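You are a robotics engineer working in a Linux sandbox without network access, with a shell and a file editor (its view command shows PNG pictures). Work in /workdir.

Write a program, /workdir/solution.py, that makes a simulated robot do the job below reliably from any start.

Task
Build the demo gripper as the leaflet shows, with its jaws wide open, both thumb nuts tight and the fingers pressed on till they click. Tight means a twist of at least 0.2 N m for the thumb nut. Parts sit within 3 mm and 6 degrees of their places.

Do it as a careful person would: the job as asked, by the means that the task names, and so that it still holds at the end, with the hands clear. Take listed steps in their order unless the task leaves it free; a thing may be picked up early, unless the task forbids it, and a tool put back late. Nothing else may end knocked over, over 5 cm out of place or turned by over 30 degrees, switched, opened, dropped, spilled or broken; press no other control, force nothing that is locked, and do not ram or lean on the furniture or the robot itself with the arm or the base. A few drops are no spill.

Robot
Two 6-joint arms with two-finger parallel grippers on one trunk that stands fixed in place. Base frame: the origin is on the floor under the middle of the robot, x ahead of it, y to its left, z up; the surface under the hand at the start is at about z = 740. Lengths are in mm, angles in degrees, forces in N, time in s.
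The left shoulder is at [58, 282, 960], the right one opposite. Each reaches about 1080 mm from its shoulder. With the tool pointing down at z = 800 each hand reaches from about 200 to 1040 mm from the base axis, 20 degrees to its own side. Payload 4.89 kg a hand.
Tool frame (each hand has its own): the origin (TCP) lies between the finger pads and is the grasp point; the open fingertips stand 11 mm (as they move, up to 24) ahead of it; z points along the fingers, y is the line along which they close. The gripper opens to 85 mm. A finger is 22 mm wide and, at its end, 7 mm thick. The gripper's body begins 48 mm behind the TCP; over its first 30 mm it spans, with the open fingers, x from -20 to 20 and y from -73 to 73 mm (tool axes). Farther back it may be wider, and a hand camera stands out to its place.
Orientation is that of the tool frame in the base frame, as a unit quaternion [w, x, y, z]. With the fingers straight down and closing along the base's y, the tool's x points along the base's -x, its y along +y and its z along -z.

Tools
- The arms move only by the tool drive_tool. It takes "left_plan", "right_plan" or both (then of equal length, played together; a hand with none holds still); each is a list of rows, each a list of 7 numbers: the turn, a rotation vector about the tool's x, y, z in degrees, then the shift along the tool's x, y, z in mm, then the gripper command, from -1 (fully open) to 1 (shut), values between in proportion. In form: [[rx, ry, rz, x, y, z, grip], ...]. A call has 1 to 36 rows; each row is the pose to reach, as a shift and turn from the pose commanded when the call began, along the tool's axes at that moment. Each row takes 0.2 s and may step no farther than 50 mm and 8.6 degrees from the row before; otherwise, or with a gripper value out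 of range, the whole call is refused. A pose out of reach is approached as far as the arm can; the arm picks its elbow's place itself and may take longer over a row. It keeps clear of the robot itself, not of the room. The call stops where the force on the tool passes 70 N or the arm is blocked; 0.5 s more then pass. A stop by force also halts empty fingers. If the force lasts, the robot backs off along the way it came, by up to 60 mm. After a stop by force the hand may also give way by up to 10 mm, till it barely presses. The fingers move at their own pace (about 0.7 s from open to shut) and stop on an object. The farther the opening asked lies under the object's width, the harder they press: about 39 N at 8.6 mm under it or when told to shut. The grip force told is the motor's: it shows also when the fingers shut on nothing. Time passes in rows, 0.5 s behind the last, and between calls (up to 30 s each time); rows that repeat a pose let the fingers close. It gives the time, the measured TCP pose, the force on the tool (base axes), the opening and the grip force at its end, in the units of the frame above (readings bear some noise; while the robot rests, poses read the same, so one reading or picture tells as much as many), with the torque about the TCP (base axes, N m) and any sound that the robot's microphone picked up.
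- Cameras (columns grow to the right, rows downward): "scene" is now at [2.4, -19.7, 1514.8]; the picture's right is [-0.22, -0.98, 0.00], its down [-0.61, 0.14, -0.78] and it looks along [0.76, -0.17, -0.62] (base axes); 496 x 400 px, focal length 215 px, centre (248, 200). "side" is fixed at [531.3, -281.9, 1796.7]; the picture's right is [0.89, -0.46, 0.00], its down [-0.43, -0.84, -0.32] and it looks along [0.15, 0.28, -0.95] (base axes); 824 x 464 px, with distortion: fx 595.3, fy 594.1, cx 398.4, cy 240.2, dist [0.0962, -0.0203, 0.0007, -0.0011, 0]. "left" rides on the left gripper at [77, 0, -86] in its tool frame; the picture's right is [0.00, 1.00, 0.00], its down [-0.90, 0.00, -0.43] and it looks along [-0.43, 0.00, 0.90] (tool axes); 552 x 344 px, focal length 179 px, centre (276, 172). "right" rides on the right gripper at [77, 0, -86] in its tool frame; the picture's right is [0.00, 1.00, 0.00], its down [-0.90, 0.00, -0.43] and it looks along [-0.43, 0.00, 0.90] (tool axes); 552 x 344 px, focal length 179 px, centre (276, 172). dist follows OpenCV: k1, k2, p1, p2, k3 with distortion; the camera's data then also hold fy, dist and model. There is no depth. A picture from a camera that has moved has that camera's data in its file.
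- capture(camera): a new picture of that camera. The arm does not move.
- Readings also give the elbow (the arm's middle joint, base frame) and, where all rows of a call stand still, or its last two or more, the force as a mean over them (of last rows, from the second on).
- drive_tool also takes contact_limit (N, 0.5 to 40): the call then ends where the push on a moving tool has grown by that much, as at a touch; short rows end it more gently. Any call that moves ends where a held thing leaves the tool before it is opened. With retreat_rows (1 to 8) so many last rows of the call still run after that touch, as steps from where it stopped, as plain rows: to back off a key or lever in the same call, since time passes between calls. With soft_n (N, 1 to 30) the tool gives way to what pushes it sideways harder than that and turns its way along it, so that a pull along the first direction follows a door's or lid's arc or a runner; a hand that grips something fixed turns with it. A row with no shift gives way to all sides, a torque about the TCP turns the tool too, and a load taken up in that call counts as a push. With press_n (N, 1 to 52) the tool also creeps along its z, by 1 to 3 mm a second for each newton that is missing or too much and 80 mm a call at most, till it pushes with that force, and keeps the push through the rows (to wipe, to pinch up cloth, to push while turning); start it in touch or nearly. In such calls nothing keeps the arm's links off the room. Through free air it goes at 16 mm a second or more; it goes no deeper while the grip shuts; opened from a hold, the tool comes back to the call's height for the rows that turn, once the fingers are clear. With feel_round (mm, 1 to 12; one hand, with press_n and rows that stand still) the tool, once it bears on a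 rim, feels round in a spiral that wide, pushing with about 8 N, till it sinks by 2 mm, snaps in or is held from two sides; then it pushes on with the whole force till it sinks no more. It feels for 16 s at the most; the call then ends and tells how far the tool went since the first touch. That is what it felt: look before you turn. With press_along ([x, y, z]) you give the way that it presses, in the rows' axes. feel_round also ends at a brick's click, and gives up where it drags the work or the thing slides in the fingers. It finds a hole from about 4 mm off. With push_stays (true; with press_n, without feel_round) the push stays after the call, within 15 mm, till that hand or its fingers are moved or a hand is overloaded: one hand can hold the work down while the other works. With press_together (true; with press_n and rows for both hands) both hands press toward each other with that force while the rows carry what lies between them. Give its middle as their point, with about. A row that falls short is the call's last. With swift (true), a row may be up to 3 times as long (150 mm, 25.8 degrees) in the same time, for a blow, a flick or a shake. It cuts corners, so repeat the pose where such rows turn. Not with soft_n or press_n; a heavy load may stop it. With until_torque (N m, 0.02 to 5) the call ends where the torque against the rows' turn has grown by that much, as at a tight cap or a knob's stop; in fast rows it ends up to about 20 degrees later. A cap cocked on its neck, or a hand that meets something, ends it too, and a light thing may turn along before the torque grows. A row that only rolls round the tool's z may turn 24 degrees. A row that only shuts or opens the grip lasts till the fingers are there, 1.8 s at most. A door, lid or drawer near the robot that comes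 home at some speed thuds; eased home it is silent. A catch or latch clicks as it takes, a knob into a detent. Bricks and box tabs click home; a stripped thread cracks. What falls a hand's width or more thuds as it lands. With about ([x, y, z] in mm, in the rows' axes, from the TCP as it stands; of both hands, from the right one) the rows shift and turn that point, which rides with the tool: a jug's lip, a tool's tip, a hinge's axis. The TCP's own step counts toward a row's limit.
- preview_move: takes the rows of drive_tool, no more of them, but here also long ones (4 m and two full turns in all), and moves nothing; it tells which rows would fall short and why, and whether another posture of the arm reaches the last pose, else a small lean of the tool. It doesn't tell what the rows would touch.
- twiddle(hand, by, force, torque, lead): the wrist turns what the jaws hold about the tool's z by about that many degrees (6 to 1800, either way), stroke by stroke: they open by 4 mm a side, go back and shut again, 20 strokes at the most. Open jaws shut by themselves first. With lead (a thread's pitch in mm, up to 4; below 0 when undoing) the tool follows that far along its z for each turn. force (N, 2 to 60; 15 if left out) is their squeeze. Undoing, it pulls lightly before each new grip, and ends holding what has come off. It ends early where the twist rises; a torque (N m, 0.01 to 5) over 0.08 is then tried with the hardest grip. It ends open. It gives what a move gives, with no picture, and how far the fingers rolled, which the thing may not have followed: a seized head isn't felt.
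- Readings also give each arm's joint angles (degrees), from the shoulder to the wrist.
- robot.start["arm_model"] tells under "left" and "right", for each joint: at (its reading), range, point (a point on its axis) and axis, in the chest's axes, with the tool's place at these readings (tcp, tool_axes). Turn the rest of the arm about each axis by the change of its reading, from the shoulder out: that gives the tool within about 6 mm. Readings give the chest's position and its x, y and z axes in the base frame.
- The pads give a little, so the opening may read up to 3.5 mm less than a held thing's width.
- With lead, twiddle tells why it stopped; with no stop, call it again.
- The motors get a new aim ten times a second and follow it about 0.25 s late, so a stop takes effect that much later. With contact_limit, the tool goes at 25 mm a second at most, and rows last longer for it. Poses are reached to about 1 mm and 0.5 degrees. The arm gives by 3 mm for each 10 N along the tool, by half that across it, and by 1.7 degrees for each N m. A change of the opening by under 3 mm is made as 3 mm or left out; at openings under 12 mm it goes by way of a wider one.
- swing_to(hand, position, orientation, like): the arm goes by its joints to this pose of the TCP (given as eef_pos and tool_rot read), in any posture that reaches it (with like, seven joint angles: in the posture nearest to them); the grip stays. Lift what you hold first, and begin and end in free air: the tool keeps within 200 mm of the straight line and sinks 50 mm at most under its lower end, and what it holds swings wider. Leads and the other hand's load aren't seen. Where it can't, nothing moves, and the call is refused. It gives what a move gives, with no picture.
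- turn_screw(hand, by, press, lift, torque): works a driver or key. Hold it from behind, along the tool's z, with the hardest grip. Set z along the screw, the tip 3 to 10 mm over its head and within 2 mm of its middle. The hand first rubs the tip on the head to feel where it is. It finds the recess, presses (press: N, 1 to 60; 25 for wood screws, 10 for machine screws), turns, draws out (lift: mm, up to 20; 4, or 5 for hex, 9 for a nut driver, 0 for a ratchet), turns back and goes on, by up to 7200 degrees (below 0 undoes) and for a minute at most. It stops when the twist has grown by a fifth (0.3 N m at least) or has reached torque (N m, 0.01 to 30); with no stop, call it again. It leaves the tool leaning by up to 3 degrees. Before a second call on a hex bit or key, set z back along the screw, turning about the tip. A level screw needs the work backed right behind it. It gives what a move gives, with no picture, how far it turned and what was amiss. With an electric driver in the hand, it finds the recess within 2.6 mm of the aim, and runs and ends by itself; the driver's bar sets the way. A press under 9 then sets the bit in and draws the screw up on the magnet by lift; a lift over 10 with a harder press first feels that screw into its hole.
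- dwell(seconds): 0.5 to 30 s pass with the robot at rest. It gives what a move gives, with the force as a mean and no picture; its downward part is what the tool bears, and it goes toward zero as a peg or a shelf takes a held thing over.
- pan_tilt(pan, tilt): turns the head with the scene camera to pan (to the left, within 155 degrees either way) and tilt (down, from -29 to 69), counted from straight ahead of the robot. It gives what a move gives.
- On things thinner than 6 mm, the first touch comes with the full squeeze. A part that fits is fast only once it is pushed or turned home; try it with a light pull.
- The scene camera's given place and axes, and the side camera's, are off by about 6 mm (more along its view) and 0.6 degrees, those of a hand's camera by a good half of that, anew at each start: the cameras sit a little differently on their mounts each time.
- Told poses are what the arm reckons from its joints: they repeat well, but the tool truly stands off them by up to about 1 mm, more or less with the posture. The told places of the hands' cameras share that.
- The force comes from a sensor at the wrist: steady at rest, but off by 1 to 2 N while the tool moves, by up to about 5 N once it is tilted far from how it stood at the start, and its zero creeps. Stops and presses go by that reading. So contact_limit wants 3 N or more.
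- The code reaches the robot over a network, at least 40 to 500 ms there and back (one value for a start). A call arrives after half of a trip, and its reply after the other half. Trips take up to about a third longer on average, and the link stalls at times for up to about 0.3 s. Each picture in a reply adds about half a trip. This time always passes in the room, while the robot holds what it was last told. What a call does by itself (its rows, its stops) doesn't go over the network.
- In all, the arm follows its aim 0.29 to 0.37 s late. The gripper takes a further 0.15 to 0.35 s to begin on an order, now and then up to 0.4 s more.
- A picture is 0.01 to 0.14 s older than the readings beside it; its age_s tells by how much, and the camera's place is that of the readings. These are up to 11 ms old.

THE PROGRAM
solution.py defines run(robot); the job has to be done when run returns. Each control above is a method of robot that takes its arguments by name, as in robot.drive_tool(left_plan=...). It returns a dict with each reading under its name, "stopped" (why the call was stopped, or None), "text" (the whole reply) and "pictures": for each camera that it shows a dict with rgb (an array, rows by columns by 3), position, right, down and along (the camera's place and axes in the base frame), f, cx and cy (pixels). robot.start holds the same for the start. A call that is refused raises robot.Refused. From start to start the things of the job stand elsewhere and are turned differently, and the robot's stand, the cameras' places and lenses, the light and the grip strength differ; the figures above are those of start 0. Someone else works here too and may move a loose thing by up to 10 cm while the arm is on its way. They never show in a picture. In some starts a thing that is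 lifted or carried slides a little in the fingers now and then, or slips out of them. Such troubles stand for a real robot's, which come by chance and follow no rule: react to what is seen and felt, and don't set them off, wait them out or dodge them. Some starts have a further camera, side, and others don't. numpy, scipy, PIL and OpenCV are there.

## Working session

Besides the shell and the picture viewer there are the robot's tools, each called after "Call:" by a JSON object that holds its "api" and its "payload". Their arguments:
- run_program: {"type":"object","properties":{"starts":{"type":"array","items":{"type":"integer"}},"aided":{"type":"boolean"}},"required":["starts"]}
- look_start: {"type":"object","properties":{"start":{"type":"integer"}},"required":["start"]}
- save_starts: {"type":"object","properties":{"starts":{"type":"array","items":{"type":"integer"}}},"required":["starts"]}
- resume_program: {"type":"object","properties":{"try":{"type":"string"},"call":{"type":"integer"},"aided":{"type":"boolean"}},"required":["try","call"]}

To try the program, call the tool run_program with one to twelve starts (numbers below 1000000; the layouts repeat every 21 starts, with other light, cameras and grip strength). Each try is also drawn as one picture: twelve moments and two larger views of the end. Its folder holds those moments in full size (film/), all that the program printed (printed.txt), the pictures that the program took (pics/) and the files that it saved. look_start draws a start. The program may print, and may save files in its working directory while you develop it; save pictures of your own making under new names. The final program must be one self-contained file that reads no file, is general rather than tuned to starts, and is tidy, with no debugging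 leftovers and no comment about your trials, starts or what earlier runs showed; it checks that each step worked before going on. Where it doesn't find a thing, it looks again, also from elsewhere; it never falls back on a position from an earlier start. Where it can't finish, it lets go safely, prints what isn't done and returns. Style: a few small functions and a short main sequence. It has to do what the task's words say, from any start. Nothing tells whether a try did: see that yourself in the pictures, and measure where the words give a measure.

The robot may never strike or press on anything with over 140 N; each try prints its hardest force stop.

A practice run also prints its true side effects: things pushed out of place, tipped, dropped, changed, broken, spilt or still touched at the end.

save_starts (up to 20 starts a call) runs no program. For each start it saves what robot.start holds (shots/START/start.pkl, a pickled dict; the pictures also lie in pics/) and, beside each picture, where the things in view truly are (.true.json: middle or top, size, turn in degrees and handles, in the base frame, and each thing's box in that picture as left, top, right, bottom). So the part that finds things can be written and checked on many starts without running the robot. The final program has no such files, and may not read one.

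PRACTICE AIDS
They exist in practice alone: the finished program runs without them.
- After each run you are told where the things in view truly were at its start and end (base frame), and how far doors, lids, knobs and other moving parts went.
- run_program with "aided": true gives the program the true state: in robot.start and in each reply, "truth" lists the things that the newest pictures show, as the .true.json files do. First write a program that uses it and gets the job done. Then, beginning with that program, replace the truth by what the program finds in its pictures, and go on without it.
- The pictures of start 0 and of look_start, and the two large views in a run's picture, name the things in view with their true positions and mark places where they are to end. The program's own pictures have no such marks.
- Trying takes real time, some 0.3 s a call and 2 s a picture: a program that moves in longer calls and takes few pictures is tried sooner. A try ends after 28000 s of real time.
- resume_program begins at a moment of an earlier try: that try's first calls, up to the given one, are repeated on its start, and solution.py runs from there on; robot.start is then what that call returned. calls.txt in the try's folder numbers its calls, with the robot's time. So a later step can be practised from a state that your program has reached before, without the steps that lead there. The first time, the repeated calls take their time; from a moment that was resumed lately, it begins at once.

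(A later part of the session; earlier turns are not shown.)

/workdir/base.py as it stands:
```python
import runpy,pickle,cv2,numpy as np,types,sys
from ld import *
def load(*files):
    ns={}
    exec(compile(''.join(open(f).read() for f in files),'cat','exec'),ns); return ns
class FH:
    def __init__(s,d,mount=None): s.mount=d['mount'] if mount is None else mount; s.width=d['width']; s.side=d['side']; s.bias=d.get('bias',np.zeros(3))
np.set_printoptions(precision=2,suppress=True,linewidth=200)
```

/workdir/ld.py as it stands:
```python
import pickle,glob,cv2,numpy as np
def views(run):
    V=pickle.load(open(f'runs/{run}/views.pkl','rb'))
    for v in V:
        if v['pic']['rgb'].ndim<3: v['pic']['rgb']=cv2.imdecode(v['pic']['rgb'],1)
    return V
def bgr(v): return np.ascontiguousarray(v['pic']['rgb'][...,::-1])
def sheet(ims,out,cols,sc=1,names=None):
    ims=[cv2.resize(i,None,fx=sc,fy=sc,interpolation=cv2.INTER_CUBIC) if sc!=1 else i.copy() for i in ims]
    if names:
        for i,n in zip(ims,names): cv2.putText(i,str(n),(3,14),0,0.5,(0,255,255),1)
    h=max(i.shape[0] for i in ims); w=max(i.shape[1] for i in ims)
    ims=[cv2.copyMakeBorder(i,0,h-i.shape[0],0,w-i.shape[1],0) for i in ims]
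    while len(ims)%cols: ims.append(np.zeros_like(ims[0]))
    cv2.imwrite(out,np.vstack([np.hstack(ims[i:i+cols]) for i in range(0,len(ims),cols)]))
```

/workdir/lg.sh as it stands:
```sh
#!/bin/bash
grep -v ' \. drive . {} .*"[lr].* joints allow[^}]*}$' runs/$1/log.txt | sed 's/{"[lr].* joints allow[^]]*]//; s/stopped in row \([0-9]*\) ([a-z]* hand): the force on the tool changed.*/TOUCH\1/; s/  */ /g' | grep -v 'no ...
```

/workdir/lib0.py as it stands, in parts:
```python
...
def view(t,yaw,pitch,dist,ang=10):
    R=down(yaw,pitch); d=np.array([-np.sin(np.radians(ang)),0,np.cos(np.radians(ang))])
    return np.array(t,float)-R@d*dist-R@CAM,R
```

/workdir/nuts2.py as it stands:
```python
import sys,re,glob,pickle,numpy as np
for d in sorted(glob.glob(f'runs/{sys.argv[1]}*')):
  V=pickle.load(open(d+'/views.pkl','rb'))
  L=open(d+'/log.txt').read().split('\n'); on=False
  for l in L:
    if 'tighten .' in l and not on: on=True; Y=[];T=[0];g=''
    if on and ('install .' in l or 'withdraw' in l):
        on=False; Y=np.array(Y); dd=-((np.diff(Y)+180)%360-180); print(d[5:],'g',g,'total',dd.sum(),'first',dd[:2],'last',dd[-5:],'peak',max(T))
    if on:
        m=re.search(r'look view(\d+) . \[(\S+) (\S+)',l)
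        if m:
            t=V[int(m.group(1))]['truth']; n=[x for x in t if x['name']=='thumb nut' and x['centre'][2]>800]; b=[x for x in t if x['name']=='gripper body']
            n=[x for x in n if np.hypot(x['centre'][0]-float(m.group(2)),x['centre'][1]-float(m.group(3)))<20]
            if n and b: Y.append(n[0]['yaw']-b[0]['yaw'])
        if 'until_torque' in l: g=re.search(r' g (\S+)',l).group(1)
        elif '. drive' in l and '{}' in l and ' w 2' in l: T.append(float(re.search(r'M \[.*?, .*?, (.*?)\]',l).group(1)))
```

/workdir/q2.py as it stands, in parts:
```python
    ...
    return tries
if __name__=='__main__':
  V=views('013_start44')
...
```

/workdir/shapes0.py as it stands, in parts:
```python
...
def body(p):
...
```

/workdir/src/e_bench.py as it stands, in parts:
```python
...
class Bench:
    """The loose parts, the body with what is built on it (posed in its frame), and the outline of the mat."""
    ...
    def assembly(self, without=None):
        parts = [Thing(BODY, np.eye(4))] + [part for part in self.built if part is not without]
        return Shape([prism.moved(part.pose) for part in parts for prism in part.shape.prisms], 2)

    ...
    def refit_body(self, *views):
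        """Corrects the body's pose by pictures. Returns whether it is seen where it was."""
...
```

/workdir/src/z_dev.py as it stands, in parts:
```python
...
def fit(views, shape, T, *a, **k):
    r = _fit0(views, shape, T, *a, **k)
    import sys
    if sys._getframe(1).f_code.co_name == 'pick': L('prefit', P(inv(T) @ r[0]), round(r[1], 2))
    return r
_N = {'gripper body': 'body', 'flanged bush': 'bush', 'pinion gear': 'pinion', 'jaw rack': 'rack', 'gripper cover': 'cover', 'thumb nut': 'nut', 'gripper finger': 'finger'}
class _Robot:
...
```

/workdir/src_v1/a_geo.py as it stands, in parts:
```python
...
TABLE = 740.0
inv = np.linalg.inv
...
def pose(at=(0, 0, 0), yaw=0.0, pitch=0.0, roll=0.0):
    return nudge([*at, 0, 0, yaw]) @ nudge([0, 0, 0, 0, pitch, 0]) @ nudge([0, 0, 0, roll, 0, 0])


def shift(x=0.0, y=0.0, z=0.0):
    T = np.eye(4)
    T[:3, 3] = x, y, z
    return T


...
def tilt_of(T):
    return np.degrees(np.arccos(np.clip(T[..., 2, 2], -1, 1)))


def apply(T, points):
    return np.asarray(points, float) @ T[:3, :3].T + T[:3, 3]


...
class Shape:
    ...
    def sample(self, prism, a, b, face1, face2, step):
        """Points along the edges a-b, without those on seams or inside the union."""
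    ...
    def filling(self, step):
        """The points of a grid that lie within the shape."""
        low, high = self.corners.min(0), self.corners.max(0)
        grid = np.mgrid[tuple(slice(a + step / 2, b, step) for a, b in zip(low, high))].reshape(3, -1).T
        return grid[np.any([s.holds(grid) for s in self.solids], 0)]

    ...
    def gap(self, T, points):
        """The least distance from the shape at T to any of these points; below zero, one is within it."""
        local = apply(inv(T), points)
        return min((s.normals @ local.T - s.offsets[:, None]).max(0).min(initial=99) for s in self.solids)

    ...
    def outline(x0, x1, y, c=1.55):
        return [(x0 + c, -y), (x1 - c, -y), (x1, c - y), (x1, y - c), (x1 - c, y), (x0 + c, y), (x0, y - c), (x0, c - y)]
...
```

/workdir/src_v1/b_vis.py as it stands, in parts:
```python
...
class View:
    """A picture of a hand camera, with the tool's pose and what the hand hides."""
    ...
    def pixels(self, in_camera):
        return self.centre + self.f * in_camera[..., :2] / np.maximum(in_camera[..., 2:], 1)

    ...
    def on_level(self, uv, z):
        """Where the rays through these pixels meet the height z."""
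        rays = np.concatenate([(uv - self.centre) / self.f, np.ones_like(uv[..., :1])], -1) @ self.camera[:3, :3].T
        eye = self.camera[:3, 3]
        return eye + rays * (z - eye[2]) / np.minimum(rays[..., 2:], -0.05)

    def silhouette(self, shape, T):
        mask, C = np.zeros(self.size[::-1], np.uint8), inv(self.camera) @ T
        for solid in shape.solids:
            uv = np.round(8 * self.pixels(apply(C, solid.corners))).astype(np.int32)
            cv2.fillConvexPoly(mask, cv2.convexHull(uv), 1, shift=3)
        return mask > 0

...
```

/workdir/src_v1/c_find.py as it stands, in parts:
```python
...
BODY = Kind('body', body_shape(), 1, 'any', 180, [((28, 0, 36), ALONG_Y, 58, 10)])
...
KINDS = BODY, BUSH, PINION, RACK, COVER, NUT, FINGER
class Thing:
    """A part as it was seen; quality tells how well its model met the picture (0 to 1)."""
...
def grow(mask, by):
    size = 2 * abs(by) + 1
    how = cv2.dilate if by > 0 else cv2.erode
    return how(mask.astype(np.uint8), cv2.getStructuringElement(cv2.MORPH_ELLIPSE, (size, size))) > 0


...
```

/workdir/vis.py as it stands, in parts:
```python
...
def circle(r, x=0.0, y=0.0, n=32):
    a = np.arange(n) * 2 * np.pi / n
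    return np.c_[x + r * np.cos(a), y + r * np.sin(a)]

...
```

```bash
cd /workdir && python3 nuts2.py 016 && cp -r src src_v2
```

```text
016_start69 g 42.8 total 2184.0 first [100. 100.] last [100.  99. 100.  75.  10.] peak 0.31
016_start69 g 43.0 total 2185.0 first [ 99. 101.] last [101.  99. 100.  99.   9.] peak 0.38
016_start70 g 31.6 total 2189.0 first [100. 100.] last [ 92.  99. 101.  83.  15.] peak 0.33
016_start70 g 32.1 total 2184.0 first [101. 100.] last [ 99. 100. 101.  81.  11.] peak 0.32
016_start71 g 31.6 total 2185.0 first [100. 100.] last [100. 100. 100.  75.  12.] peak 0.31
016_start71 g 31.6 total 2182.0 first [100. 101.] last [ 99. 100. 101.  77.  11.] peak 0.29
016_start72 g 38.7 total 2211.0 first [100. 101.] last [100. 100. 100.  71.  40.] peak 0.26
016_start72 g 39.0 total 2179.0 first [100. 100.] last [101. 100. 100.  62.  16.] peak 0.34
016_start73 g 23.0 total 2182.0 first [100. 100.] last [100.  99. 100.  72.  11.] peak 0.25
016_start73 g 23.2 total 2183.0 first [100. 100.] last [100. 101.  99.  85.   9.] peak 0.28
016_start74 g 28.0 total 2183.0 first [100. 100.] last [101. 100. 100.  82.   7.] peak 0.33
016_start74 g 27.7 total 2183.0 first [99. 99.] last [101.  99. 100.  80.   9.] peak 0.33
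```

```bash
cd /workdir && cat > dr1.py <<'E'
import sys
from ld import *
ims=[];names=[]
for s in sys.argv[1:]:
    V=views(f'015_start{s}')
    d=[(i,v) for i,v in enumerate(V) if v['tag']][-4:]
    for i,v in d:
        ims.append(bgr(v)[50:230,166:386]); names.append(f"{s} {v['tag'][1]} {i}")
sheet(ims,'v/s.png',4,2,names)
E
python3 dr1.py 57 58 60 61
```

```text
(no output)
```

View /workdir/v/s.png

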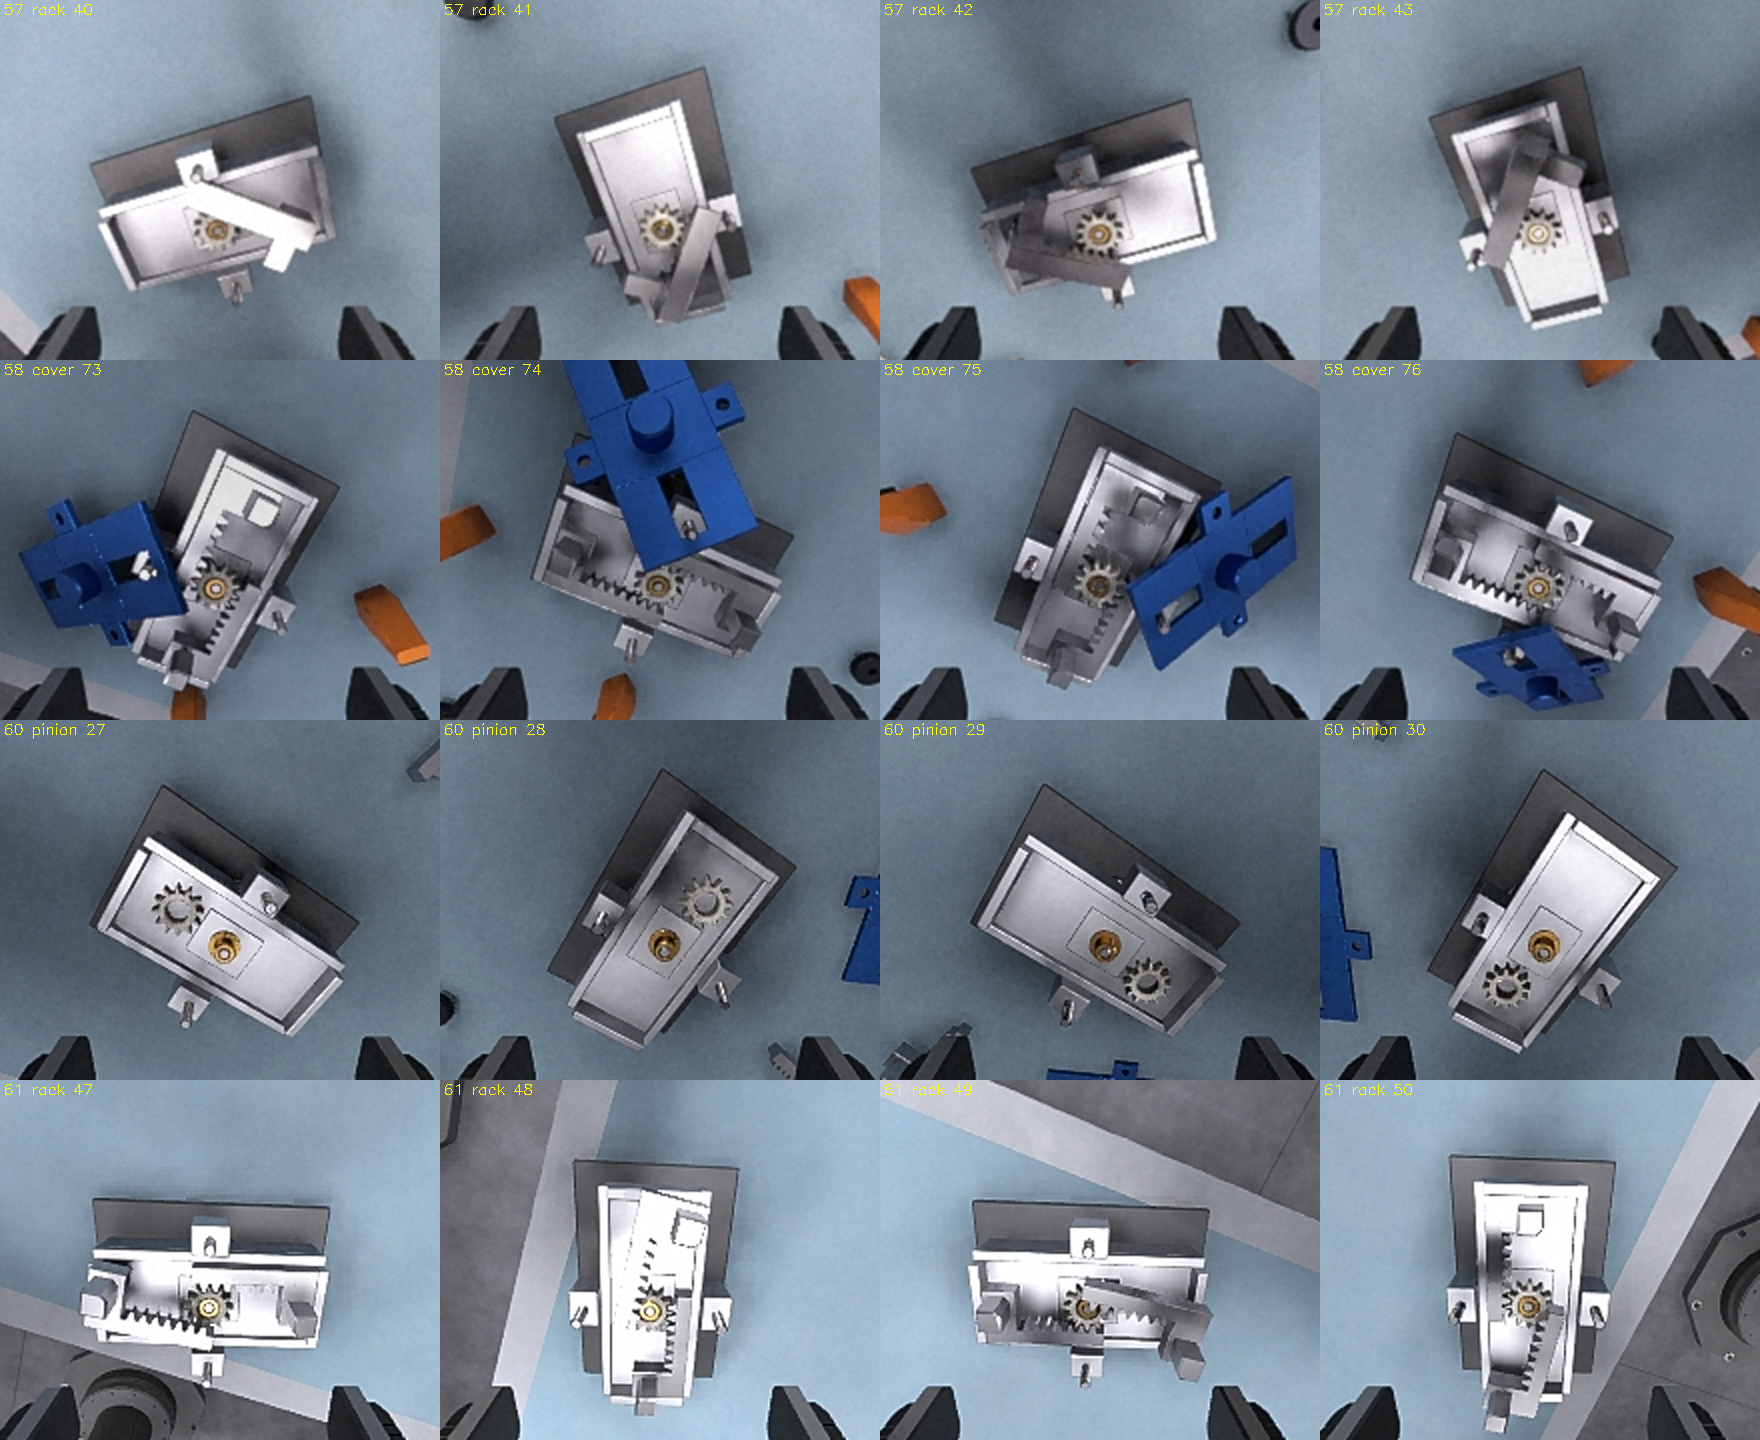

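```bash
cd /workdir && ./lg.sh 016_start72 | grep -n -A45 'tighten .' | grep -B3 -A12 'firm\|True' | sed -n 1,5p; grep -n 'drive . {} at' runs/016_start72/log.txt | grep ' w 2' | head -30 | cut -c1-170
cat > dr2.py <<'E'
import sys
from base import *
ns=load(*[f'src/{n}.py' for n in 'a_geo b_vis c_find d_hand e_bench'.split()]); globals().update({k:v for k,v in ns.items() if not k.startswith('__')})
KN={k.name:k for k in KINDS}
N={'gripper body': 'body', 'flanged bush': 'bush', 'pinion gear': 'pinion', 'jaw rack': 'rack', 'gripper cover': 'cover', 'thumb nut': 'nut', 'gripper finger': 'finger'}
def case(s,run='015'):
    V=views(f'{run}_start{s}'); d=[v for v in V if v['tag']][-4:]
    new=[View(v['pic'],FH(v)) for v in d]; old=[View(V[v['tag'][2]]['pic'],FH(V[v['tag'][2]])) for v in d]
    b=Bench(); b.built=[Thing(KN[n],T) for n,T in d[0]['built']]; b.body=Thing(BODY,d[0]['body'],1,b.assembly())
    b.album=[(o,inv(b.body.pose)@o.tool) for o in old]; kind=KN[d[0]['tag'][1]]
    b.refit_body(*new)
    c=[(apply(inv(b.body.pose),t['centre']),t['tilt'],t['yaw']) for v in d for t in v['truth'] if N.get(t['name'])==kind.name]
    known=[apply(p.pose,p.shape.middle) for p in b.built if p.kind is kind]
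    c=[x for x in c if all(np.linalg.norm(x[0]-m)>4 for m in known)]
    return b,new,kind,min(c,key=lambda x:np.linalg.norm(x[0][:2]))
def change(view,old,B,tool):
    uv=np.dstack(np.indices(view.rgb.shape[:2])[::-1]).astype(float)
    p=view.on_level(uv,TABLE+52); C=inv(B@tool@old.hand.mount)
    w=View.sample(old.rgb,old.pixels(p@C[:3,:3].T+C[:3,3]))
    a=np.log(cv2.GaussianBlur(view.rgb,(0,0),0.8)+15); b=np.log(cv2.GaussianBlur(w,(0,0),0.8)+15)
    b+=np.median(a-b,(0,1)); k=np.ones((3,3))
    return np.maximum(a-cv2.dilate(b,k),cv2.erode(b,k)-a).max(2).clip(0),w
if __name__=='__main__':
    ims=[];names=[]
    for s in sys.argv[1:]:
        b,new,kind,tr=case(s)
        for v,(o,T) in zip(new,b.album):
            d,w=change(v,o,b.body.pose,T)
            ims+=[v.rgb[50:230,166:386,::-1].astype(np.uint8),cv2.applyColorMap((d*800).clip(0,255).astype(np.uint8),cv2.COLORMAP_INFERNO)[50:230,166:386]]; names+=[f'{s} {kind.name}','']
    sheet(ims,'v/s.png',8,1.1,names)
E
python3 dr2.py 57 58 60 61 62 63 64 65 66 68
```

```text
232: 505.9 #207 tighten . first thumb nut
233- 512.5 #209 look view72 r [652.6 -271.7 859.3] r[-117. 136.6 0.2] 
234- 512.5 #209 -> True <body [684.3 -252.4 740.0] r[ 0. 0. 120.8] q0.75> 
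235- 512.5 #209 -> ([0.0 37.1 69.8] r[0. 0. 0.], 0.71) 
236- 517.3 #211 . drive r {'contact_limit': 8} at [651.7, -271.5, 836.6] F [0.4, -0.2, 0.3] M [0.03, 0.05, 0.01] w 33.1 g 0.1 
476: 809.1 #324      . drive r {} at [648.9, -270.5, 837.2] F [1.6, -1.0, -0.2] M [0.06, 0.05, 0.16] w 24.4 g 39.0  
477: 810.2 #325      . drive r {} at [648.9, -270.5, 837.2] F [-0.7, -0.1, 0.8] M [0.01, -0.04, 0.23] w 24.4 g 38.6  
478: 811.2 #326      . drive r {} at [648.9, -270.5, 837.2] F [0.8, -0.7, 0.0] M [-0.05, -0.05, 0.26] w 24.4 g 38.8  
479: 812.2 #327      . drive r {} at [648.9, -270.5, 837.2] F [0.9, -0.2, -0.2] M [-0.06, -0.03, 0.14] w 24.4 g 38.7  
480: 813.3 #328      . drive r {} at [648.9, -270.5, 837.2] F [-2.4, 0.2, 3.3] M [-0.05, 0.08, 0.24] w 24.4 g 38.2  
481: 814.3 #329      . drive r {} at [648.8, -270.4, 837.1] F [-2.8, 0.2, 2.9] M [0.02, 0.08, 0.21] w 24.4 g 38.9  
482: 815.4 #330      . drive r {} at [648.4, -270.3, 837.1] F [3.0, 0.6, -2.5] M [0.07, 0.12, 0.1] w 24.4 g 38.5  
483: 816.6 #331      . drive r {} at [648.2, -270.3, 837.1] F [-5.1, -0.9, 0.7] M [-0.1, 0.04, 0.13] w 24.4 g 39.1  
484: 817.7 #332      . drive r {} at [648.3, -270.2, 837.1] F [-4.0, 0.5, -0.2] M [0.16, 0.19, 0.13] w 24.8 g 38.5  
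485: 818.7 #333      . drive r {} at [648.3, -270.1, 837.1] F [-1.8, 0.4, -0.5] M [-0.04, 0.07, 0.1] w 24.8 g 38.7  
486: 819.7 #334      . drive r {} at [648.3, -269.9, 837.0] F [-10.8, -0.5, 13.9] M [0.18, 0.1, 0.18] w 24.8 g 38.0  
487: 820.8 #335      . drive r {} at [648.5, -269.7, 836.9] F [-12.1, 0.1, 17.5] M [-0.02, 0.11, 0.19] w 24.8 g 38.9  
488: 821.8 #336      . drive r {} at [648.5, -269.9, 836.7] F [-9.4, 1.2, 8.0] M [-0.06, 0.2, 0.18] w 24.8 g 38.6  
489: 822.9 #337      . drive r {} at [648.5, -269.9, 836.6] F [-5.8, 0.6, 2.0] M [0.02, 0.14, 0.17] w 24.8 g 38.9  
490: 824.0 #338      . drive r {} at [648.7, -270.1, 836.3] F [-5.0, 2.9, 0.0] M [-0.06, 0.16, 0.18] w 24.8 g 39.4  
491: 825.0 #339      . drive r {} at [648.4, -270.3, 836.1] F [-11.5, -0.4, 11.1] M [0.1, 0.24, 0.12] w 24.8 g 39.2  
725:1197.2 #488      . drive r {} at [712.2, -236.1, 836.3] F [0.0, -0.2, -0.1] M [0.0, 0.0, 0.18] w 24.4 g 38.8  
726:1198.3 #489      . drive r {} at [712.2, -236.1, 836.3] F [0.1, -0.2, 0.1] M [0.03, 0.02, 0.17] w 24.4 g 38.9  
727:1199.3 #490      . drive r {} at [712.2, -236.1, 836.3] F [0.0, -0.1, -0.3] M [0.06, -0.01, 0.18] w 24.4 g 38.8  
728:1200.4 #491      . drive r {} at [712.1, -236.1, 836.3] F [-0.7, 0.1, 0.4] M [0.01, -0.06, 0.25] w 24.4 g 38.7  
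729:1201.4 #492      . drive r {} at [712.1, -236.1, 836.3] F [0.7, 0.2, -0.2] M [-0.03, 0.07, 0.24] w 24.4 g 38.6  
730:1202.4 #493      . drive r {} at [712.2, -236.0, 836.3] F [0.7, 0.0, 0.4] M [-0.02, 0.08, 0.34] w 24.4 g 39.2  
```

View /workdir/v/s.png

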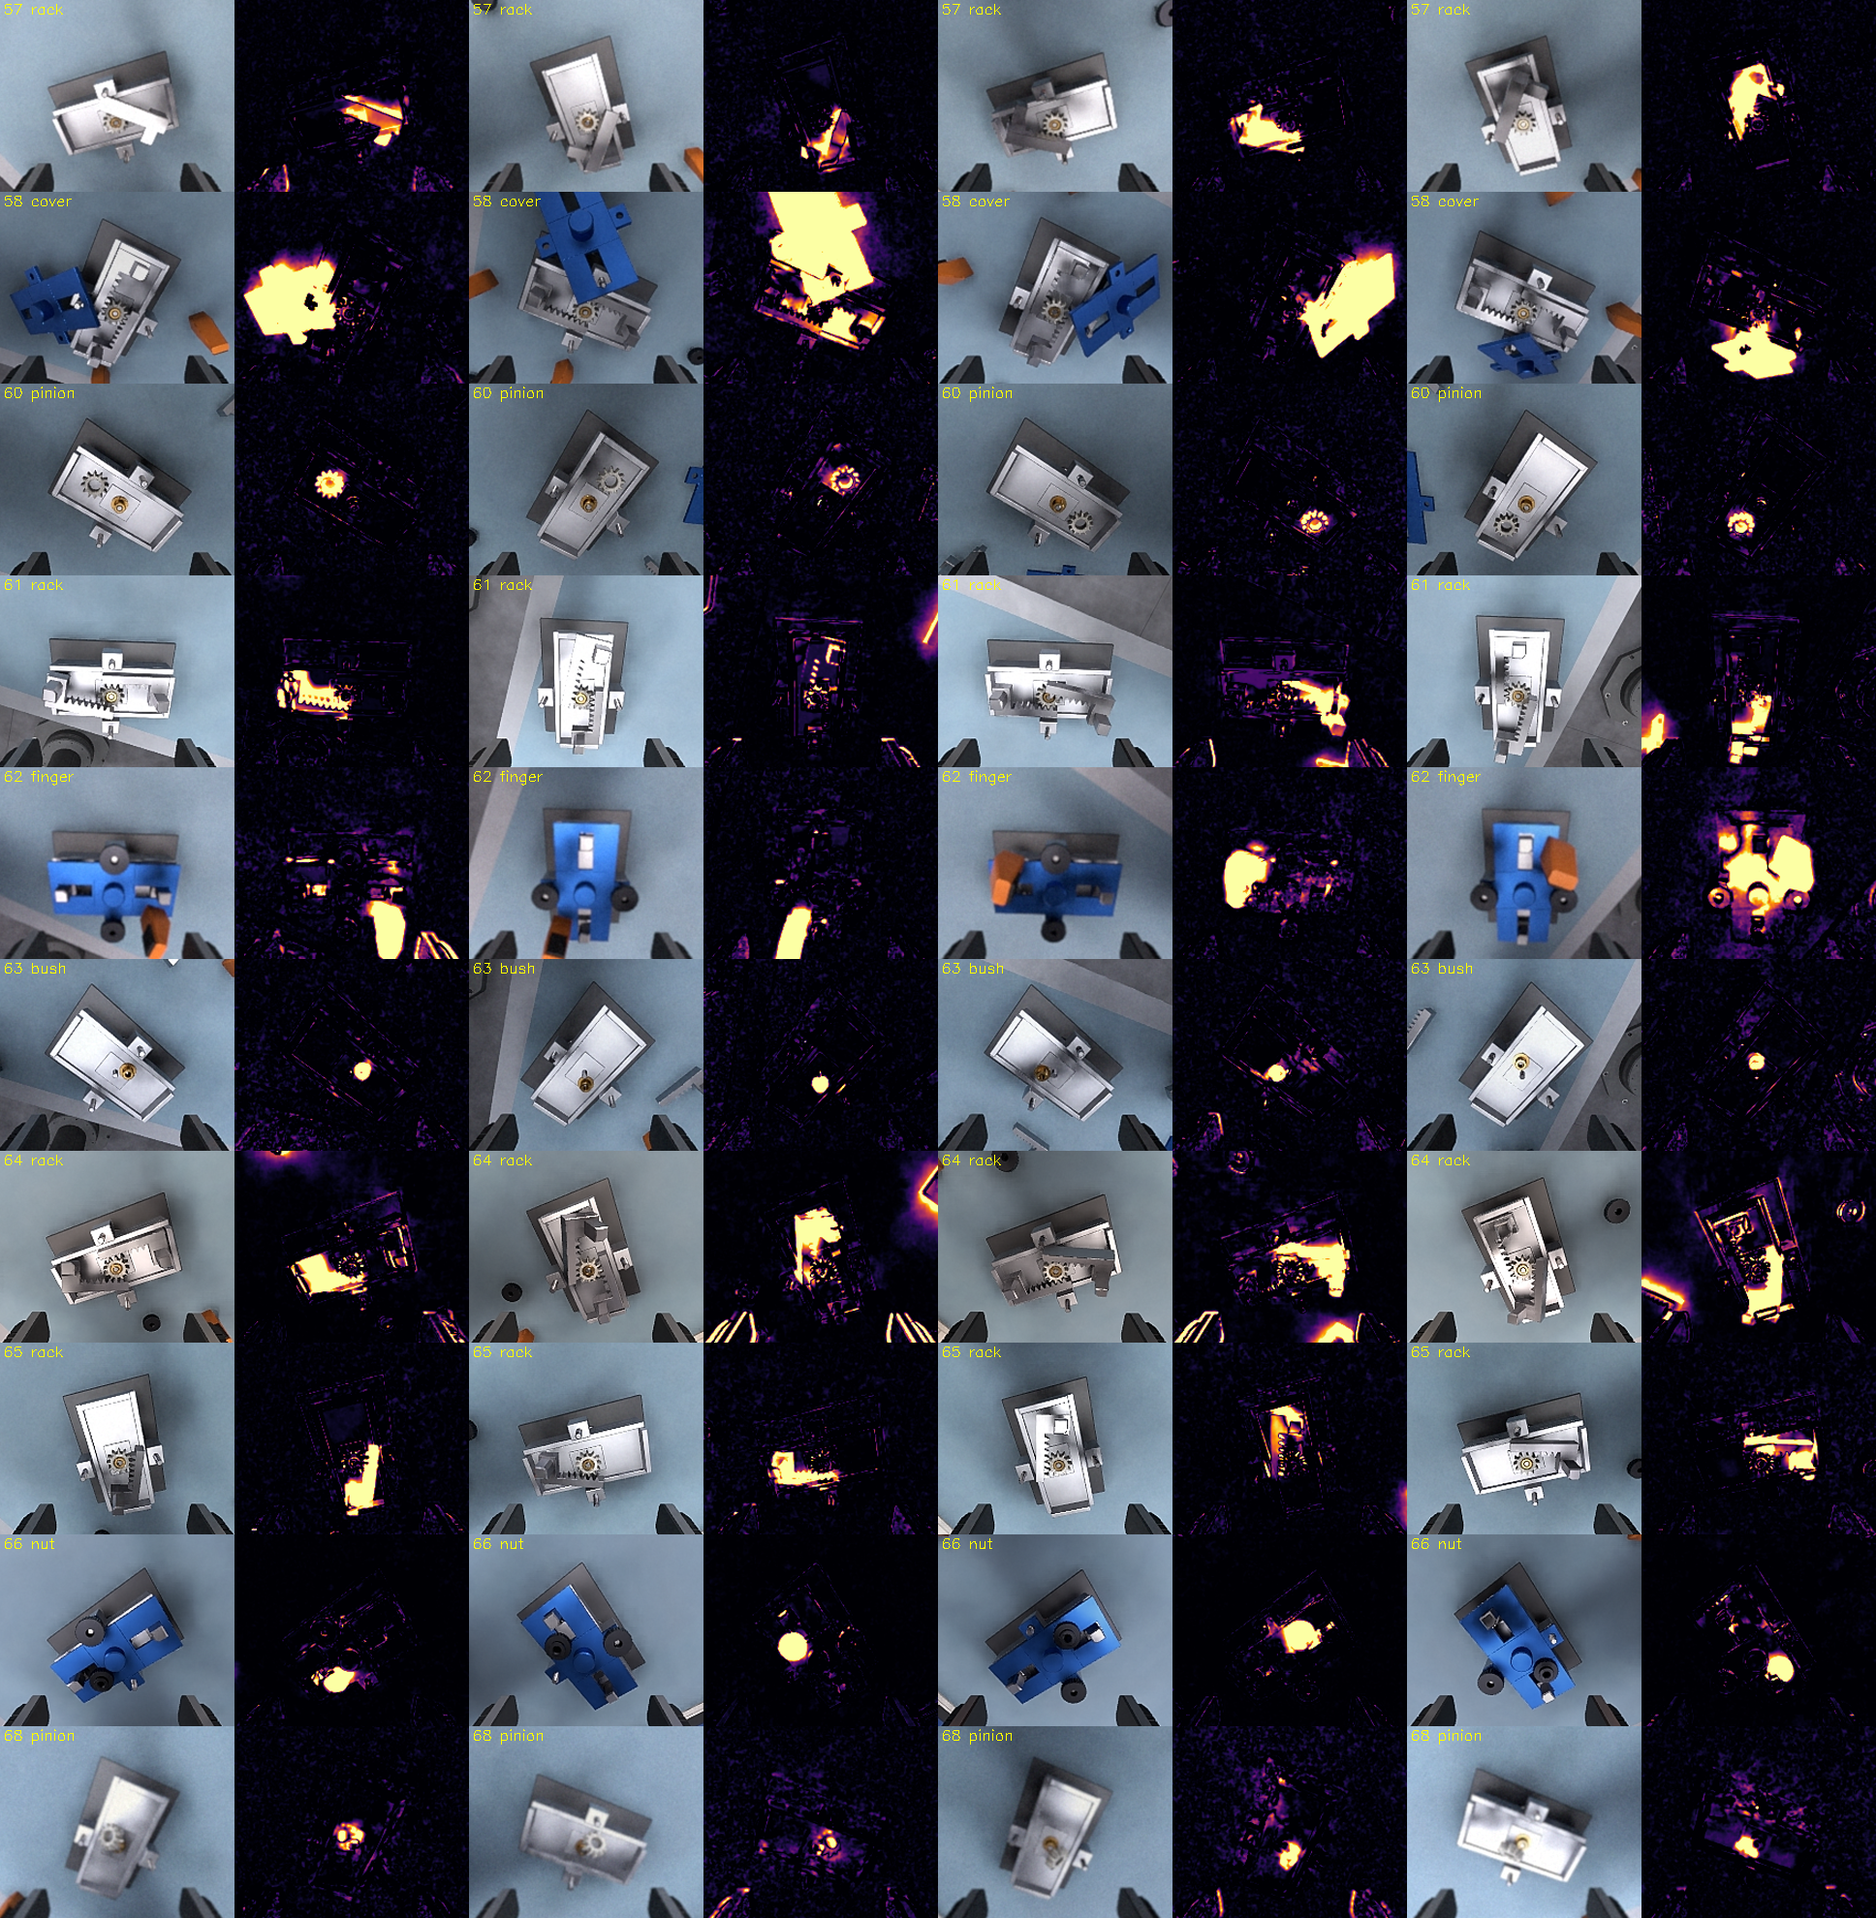

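```bash
cd /workdir && grep -o "'heard': [^}]*" runs/016_start72/log.txt | sort | uniq -c; cat > dr3.py <<'E'
import sys,time
from dr2 import *
from scipy.ndimage import gaussian_filter
def turnings(kind, step=20):
    ups=[(p,r) for p in range(0,181,step) for r in np.linspace(0,kind.period if kind.period>90 else 1,max(1,int(kind.period/step*np.sin(np.radians(p)))) ,endpoint=False)]
    out=[]
    for p,r in ups:
        n=360//step if kind.period>90 else max(1,int(360/step*np.sin(np.radians(p))))
        for y in np.arange(n)*360/n:
            for extra in ((0,15) if kind.period==30 else (0,)):
                out.append(pose(yaw=y,pitch=p)@pose(yaw=r+extra))
    return out
def find_stray(b,kind,new,log=print):
    B=b.body.pose; shape=kind.shape; t0=time.time()
    masks=[]
    for v,(o,T) in zip(new,b.album):
        d=(change(v,o,B,T)[0]/0.15).clip(0,1).astype(np.float32)
        d*=~grow(v.silhouette(*v.screens[0]),3)
        masks.append(d)
        g=cv2.GaussianBlur(cv2.dilate(d,np.ones((5,5))),(0,0),1)
        v.slopes=[s*g[...,None] for s in v.slopes]
    st=2.5
    grid=np.moveaxis(np.mgrid[-180:180:st,-160:160:st,-50:190:st],0,-1); W=grid@B[:3,:3].T+B[:3,3]
    V=0
    for v,d in zip(new,masks):
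        uv=v.pixels(apply(inv(v.camera),W)); V=V+v.sample(d,uv.reshape(len(uv),-1,2)).reshape(uv.shape[:-1])/len(new)
    V=V**2
    V[grid[...,2]<0]=-1
    ix=lambda p:np.round((p-grid[0,0,0])/st).astype(int)
    V[tuple(ix(b.body.shape.filling(1.5)).T)]=-0.5
    S=gaussian_filter(V.clip(0),shape.radius/3/st); S[(abs(grid-(0,0,55))>(105,85,55)).any(-1)]=0
    c=grid[np.unravel_index(S.argmax(),S.shape)]
    fill=shape.filling(shape.radius/9); fill=fill[::max(1,len(fill)//120)]; mid=fill.mean(0)
    r=int(shape.radius/3/st)+1
    offs=np.mgrid[-r:r+1,-r:r+1,-r-4:r+5].reshape(3,-1).T
    if r>4: offs=offs[offs.sum(1)%2==0]
    strides=np.array(V.strides)//V.itemsize; F=V.ravel(); o=offs@strides; cand=[]
    for R in turnings(kind):
        T=shift(*c)@R@shift(*-mid); sc=F[(ix(apply(T,fill))@strides)[:,None]+o].mean(0); i=sc.argmax()
        cand.append((sc[i],B@shift(*offs[i]*st)@T))
    cand.sort(key=lambda x:-x[0]); log(' c',c,len(cand),'best vol',round(cand[0][0],2),round(cand[min(len(cand)-1,150)][0],2),round(time.time()-t0,1))
    def rate(T,s):
        pr=[];rc=[]
        for v,d in zip(new,masks):
            m=v.silhouette(shape,T); pr.append(d[m].mean() if m.any() else 0)
        return s*np.mean(pr)**0.5
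    sp=[3,3,4,8,8,8]
    res=[(*fit(new,shape,T,sp,(5,3,2)),k) for k,(_,T) in enumerate(cand[:150])]
    res.sort(key=lambda x:-rate(*x[:2])); log(' fits',round(time.time()-t0,1))
    res=[(*fit(new,shape,T,sp,(4,2.5,1.5,1.5),[(b.body.shape,B)]),k) for T,_,k in res[:15]]
    res.sort(key=lambda x:-rate(*x[:2]))
    for T,s,k in res[:4]: log('  ',k,round(s,2),round(rate(T,s),2),apply(inv(B)@T,shape.middle).round(1),round(tilt_of(T)),'gap',round(shape.gap(T,b.body.cloud),1))
    return res[0][0]
def draw(v,shape,T,sc=2):
    im=cv2.resize(v.rgb[...,::-1].astype(np.uint8),None,fx=sc,fy=sc,interpolation=cv2.INTER_CUBIC)
    for p in v.outline(shape,inv(v.camera)@T)[1]: cv2.circle(im,tuple(int(x) for x in (p+.5)*sc),0,(0,0,255),-1)
    return im[40*sc:240*sc,156*sc:396*sc]
if __name__=='__main__':
    ims=[]
    for s in sys.argv[2:]:
        b,new,kind,tr=case(s); print(s,kind.name,tr)
        T=find_stray(b,kind,new); ims+=[draw(v,kind.shape,T) for v in new]
    sheet(ims,sys.argv[1],4)
E
export OMP_NUM_THREADS=1 OPENBLAS_NUM_THREADS=1; python3 dr3.py v/s.png 57 58 61 64 65 > o1.txt & python3 dr3.py v/s2.png 59 60 62 63 66 67 68 > o2.txt; wait; cat o1.txt o2.txt
```

```text
      2 'heard': 'snap'
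57 rack (array([-14.3 ,   2.85,  59.  ]), 85, 132.0)
 c [-30.   0.  65.] 1800 best vol 0.75 0.66 3.8
 fits 15.0
   9 0.62 0.55 [-14.6   2.1  59. ] 85 gap -0.6
   5 0.62 0.55 [-14.6   2.   59. ] 85 gap -0.6
   15 0.62 0.55 [-14.6   2.1  59. ] 85 gap -0.6
   112 0.62 0.55 [-14.6   2.1  59. ] 85 gap -0.6
58 cover (array([ 35.05, -70.13,  45.  ]), 32, -43.0)
 c [ 27.5 -65.   37.5] 864 best vol 0.97 0.82 4.3
 fits 15.5
   2 0.78 0.77 [ 30.5 -63.2  33.1] 148 gap -2.4
   3 0.77 0.76 [ 34.9 -69.9  45.9] 32 gap -2.4
   1 0.41 0.4 [ 35.1 -67.9  29.5] 145 gap -2.4
   99 0.34 0.33 [ 27.8 -71.4  17.7] 151 gap -2.4
61 rack (array([28.75, -3.64, 77.  ]), 1, -83.0)
 c [35.  0. 65.] 1800 best vol 0.58 0.48 3.9
 fits 12.6
   93 0.37 0.3 [30.3 -7.1 76.4] 2 gap -2.3
   1 0.35 0.28 [27.2 -7.1 69.9] 18 gap -2.9
   9 0.33 0.27 [25.1 -0.2 63.2] 6 gap -2.4
   8 0.33 0.26 [29.6 -1.  76.6] 27 gap -1.7
64 rack (array([19.86, -3.69, 67.  ]), 26, -32.0)
 c [35.  -2.5 65. ] 1800 best vol 0.88 0.69 3.3
 fits 12.7
   9 0.73 0.68 [20.  -3.5 68. ] 26 gap -1.3
   1 0.73 0.68 [20.  -3.5 68. ] 26 gap -1.3
   11 0.5 0.46 [18.1 -3.4 70.9] 25 gap -0.1
   4 0.49 0.45 [18.2 -3.  70.5] 25 gap -0.1
65 rack (array([-18.61,  -1.03,  66.  ]), 6, 55.0)
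 c [-35.   0.  65.] 1800 best vol 0.75 0.58 2.7
 fits 12.8
   0 0.74 0.67 [-18.9  -2.1  66.4] 6 gap -1.3
   9 0.45 0.39 [-19.3  -0.4  52.1] 96 gap -4.1
   33 0.43 0.38 [-19.2  -2.4  66.5] 16 gap -2.5
   3 0.41 0.37 [-21.4  -0.3  63.3] 16 gap -3.6
59 pinion (array([-0.56, -0.85, 53.  ]), 0, 79.0)
 c [-7.5 -2.5 57.5] 200 best vol 0.49 0.35 1.7
 fits 8.3
   132 0.75 0.56 [-0.6  0.3 62.9] 176 gap -1.1
   115 0.74 0.56 [-0.6  0.3 62.8] 175 gap -1.2
   117 0.73 0.55 [-0.4  0.5 62.8] 176 gap -1.2
   87 0.64 0.5 [-1.1  1.  58.8] 154 gap -4.8
60 pinion (array([31.73, -4.76, 49.  ]), 0, 113.0)
 c [30. -5. 55.] 200 best vol 0.77 0.72 1.4
 fits 8.0
   12 0.73 0.67 [32.7 -4.8 50.2] 2 gap 0.4
   89 0.73 0.67 [32.6 -4.7 50.1] 2 gap 0.3
   92 0.67 0.6 [30.8 -6.  53.1] 159 gap -0.3
   114 0.66 0.59 [30.8 -5.8 53. ] 160 gap -0.4
62 finger (array([-41.08,  27.06,  95.  ]), 0, 100.0)
 c [-37.5  25.   87.5] 1800 best vol 0.99 0.88 3.9
 fits 13.0
   4 0.51 0.51 [-40.2  25.7  96.1] 0 gap 0.2
   0 0.51 0.51 [-40.2  25.7  96.1] 0 gap 0.2
   1 0.51 0.51 [-40.2  25.7  96.1] 0 gap 0.2
   2 0.38 0.37 [-39.6  25.5  96.1] 17 gap -1.5
63 bush (array([-9.3 , -9.86, 52.  ]), 0, 106.0)
 c [-10. -10.  55.] 100 best vol 0.99 0.86 1.3
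 fits 4.3
   0 0.71 0.7 [-9.3 -9.5 52.5] 5 gap -0.5
   11 0.71 0.69 [-9.3 -9.5 52.4] 5 gap -0.6
   8 0.71 0.69 [-9.3 -9.5 52.4] 5 gap -0.6
   37 0.69 0.67 [-10.3 -10.7  49.1] 132 gap -2.5
66 nut (array([-26.1 , -12.78,  72.  ]), 180, -149.0)
 c [-22.5 -15.   75. ] 100 best vol 0.95 0.86 1.8
 fits 4.5
   47 0.77 0.75 [-25.5 -13.1  72.2] 177 gap -0.6
   0 0.75 0.74 [-25.5 -13.1  72.2] 178 gap -0.5
   81 0.73 0.71 [-25.5 -13.1  72.2] 176 gap -0.8
   18 0.64 0.62 [-25.6 -13.3  67.3] 2 gap -2.5
67 pinion (array([36.5 , -4.59, 49.  ]), 0, 53.0)
 c [30.  -2.5 55. ] 200 best vol 0.64 0.57 1.3
 fits 8.1
   59 0.7 0.58 [36.1 -2.9 56. ] 173 gap 4.0
   20 0.66 0.57 [35.2 -3.2 52.6] 163 gap 1.6
   75 0.67 0.57 [37.2 -5.  53.8] 156 gap 2.0
   149 0.66 0.57 [33.9 -5.8 49.6] 112 gap -1.6
68 pinion (array([ 8.99, 12.15, 57.  ]), 47, -136.0)
 c [12.5  7.5 57.5] 200 best vol 0.78 0.66 1.3
 fits 7.3
   61 0.47 0.42 [ 8.7 10.5 58.1] 47 gap -0.5
   22 0.47 0.42 [ 8.7 10.5 58.1] 47 gap -0.5
   99 0.52 0.42 [14.6  2.3 59.6] 113 gap -0.7
   36 0.46 0.41 [11.7  5.8 54.8] 109 gap -2.8
```

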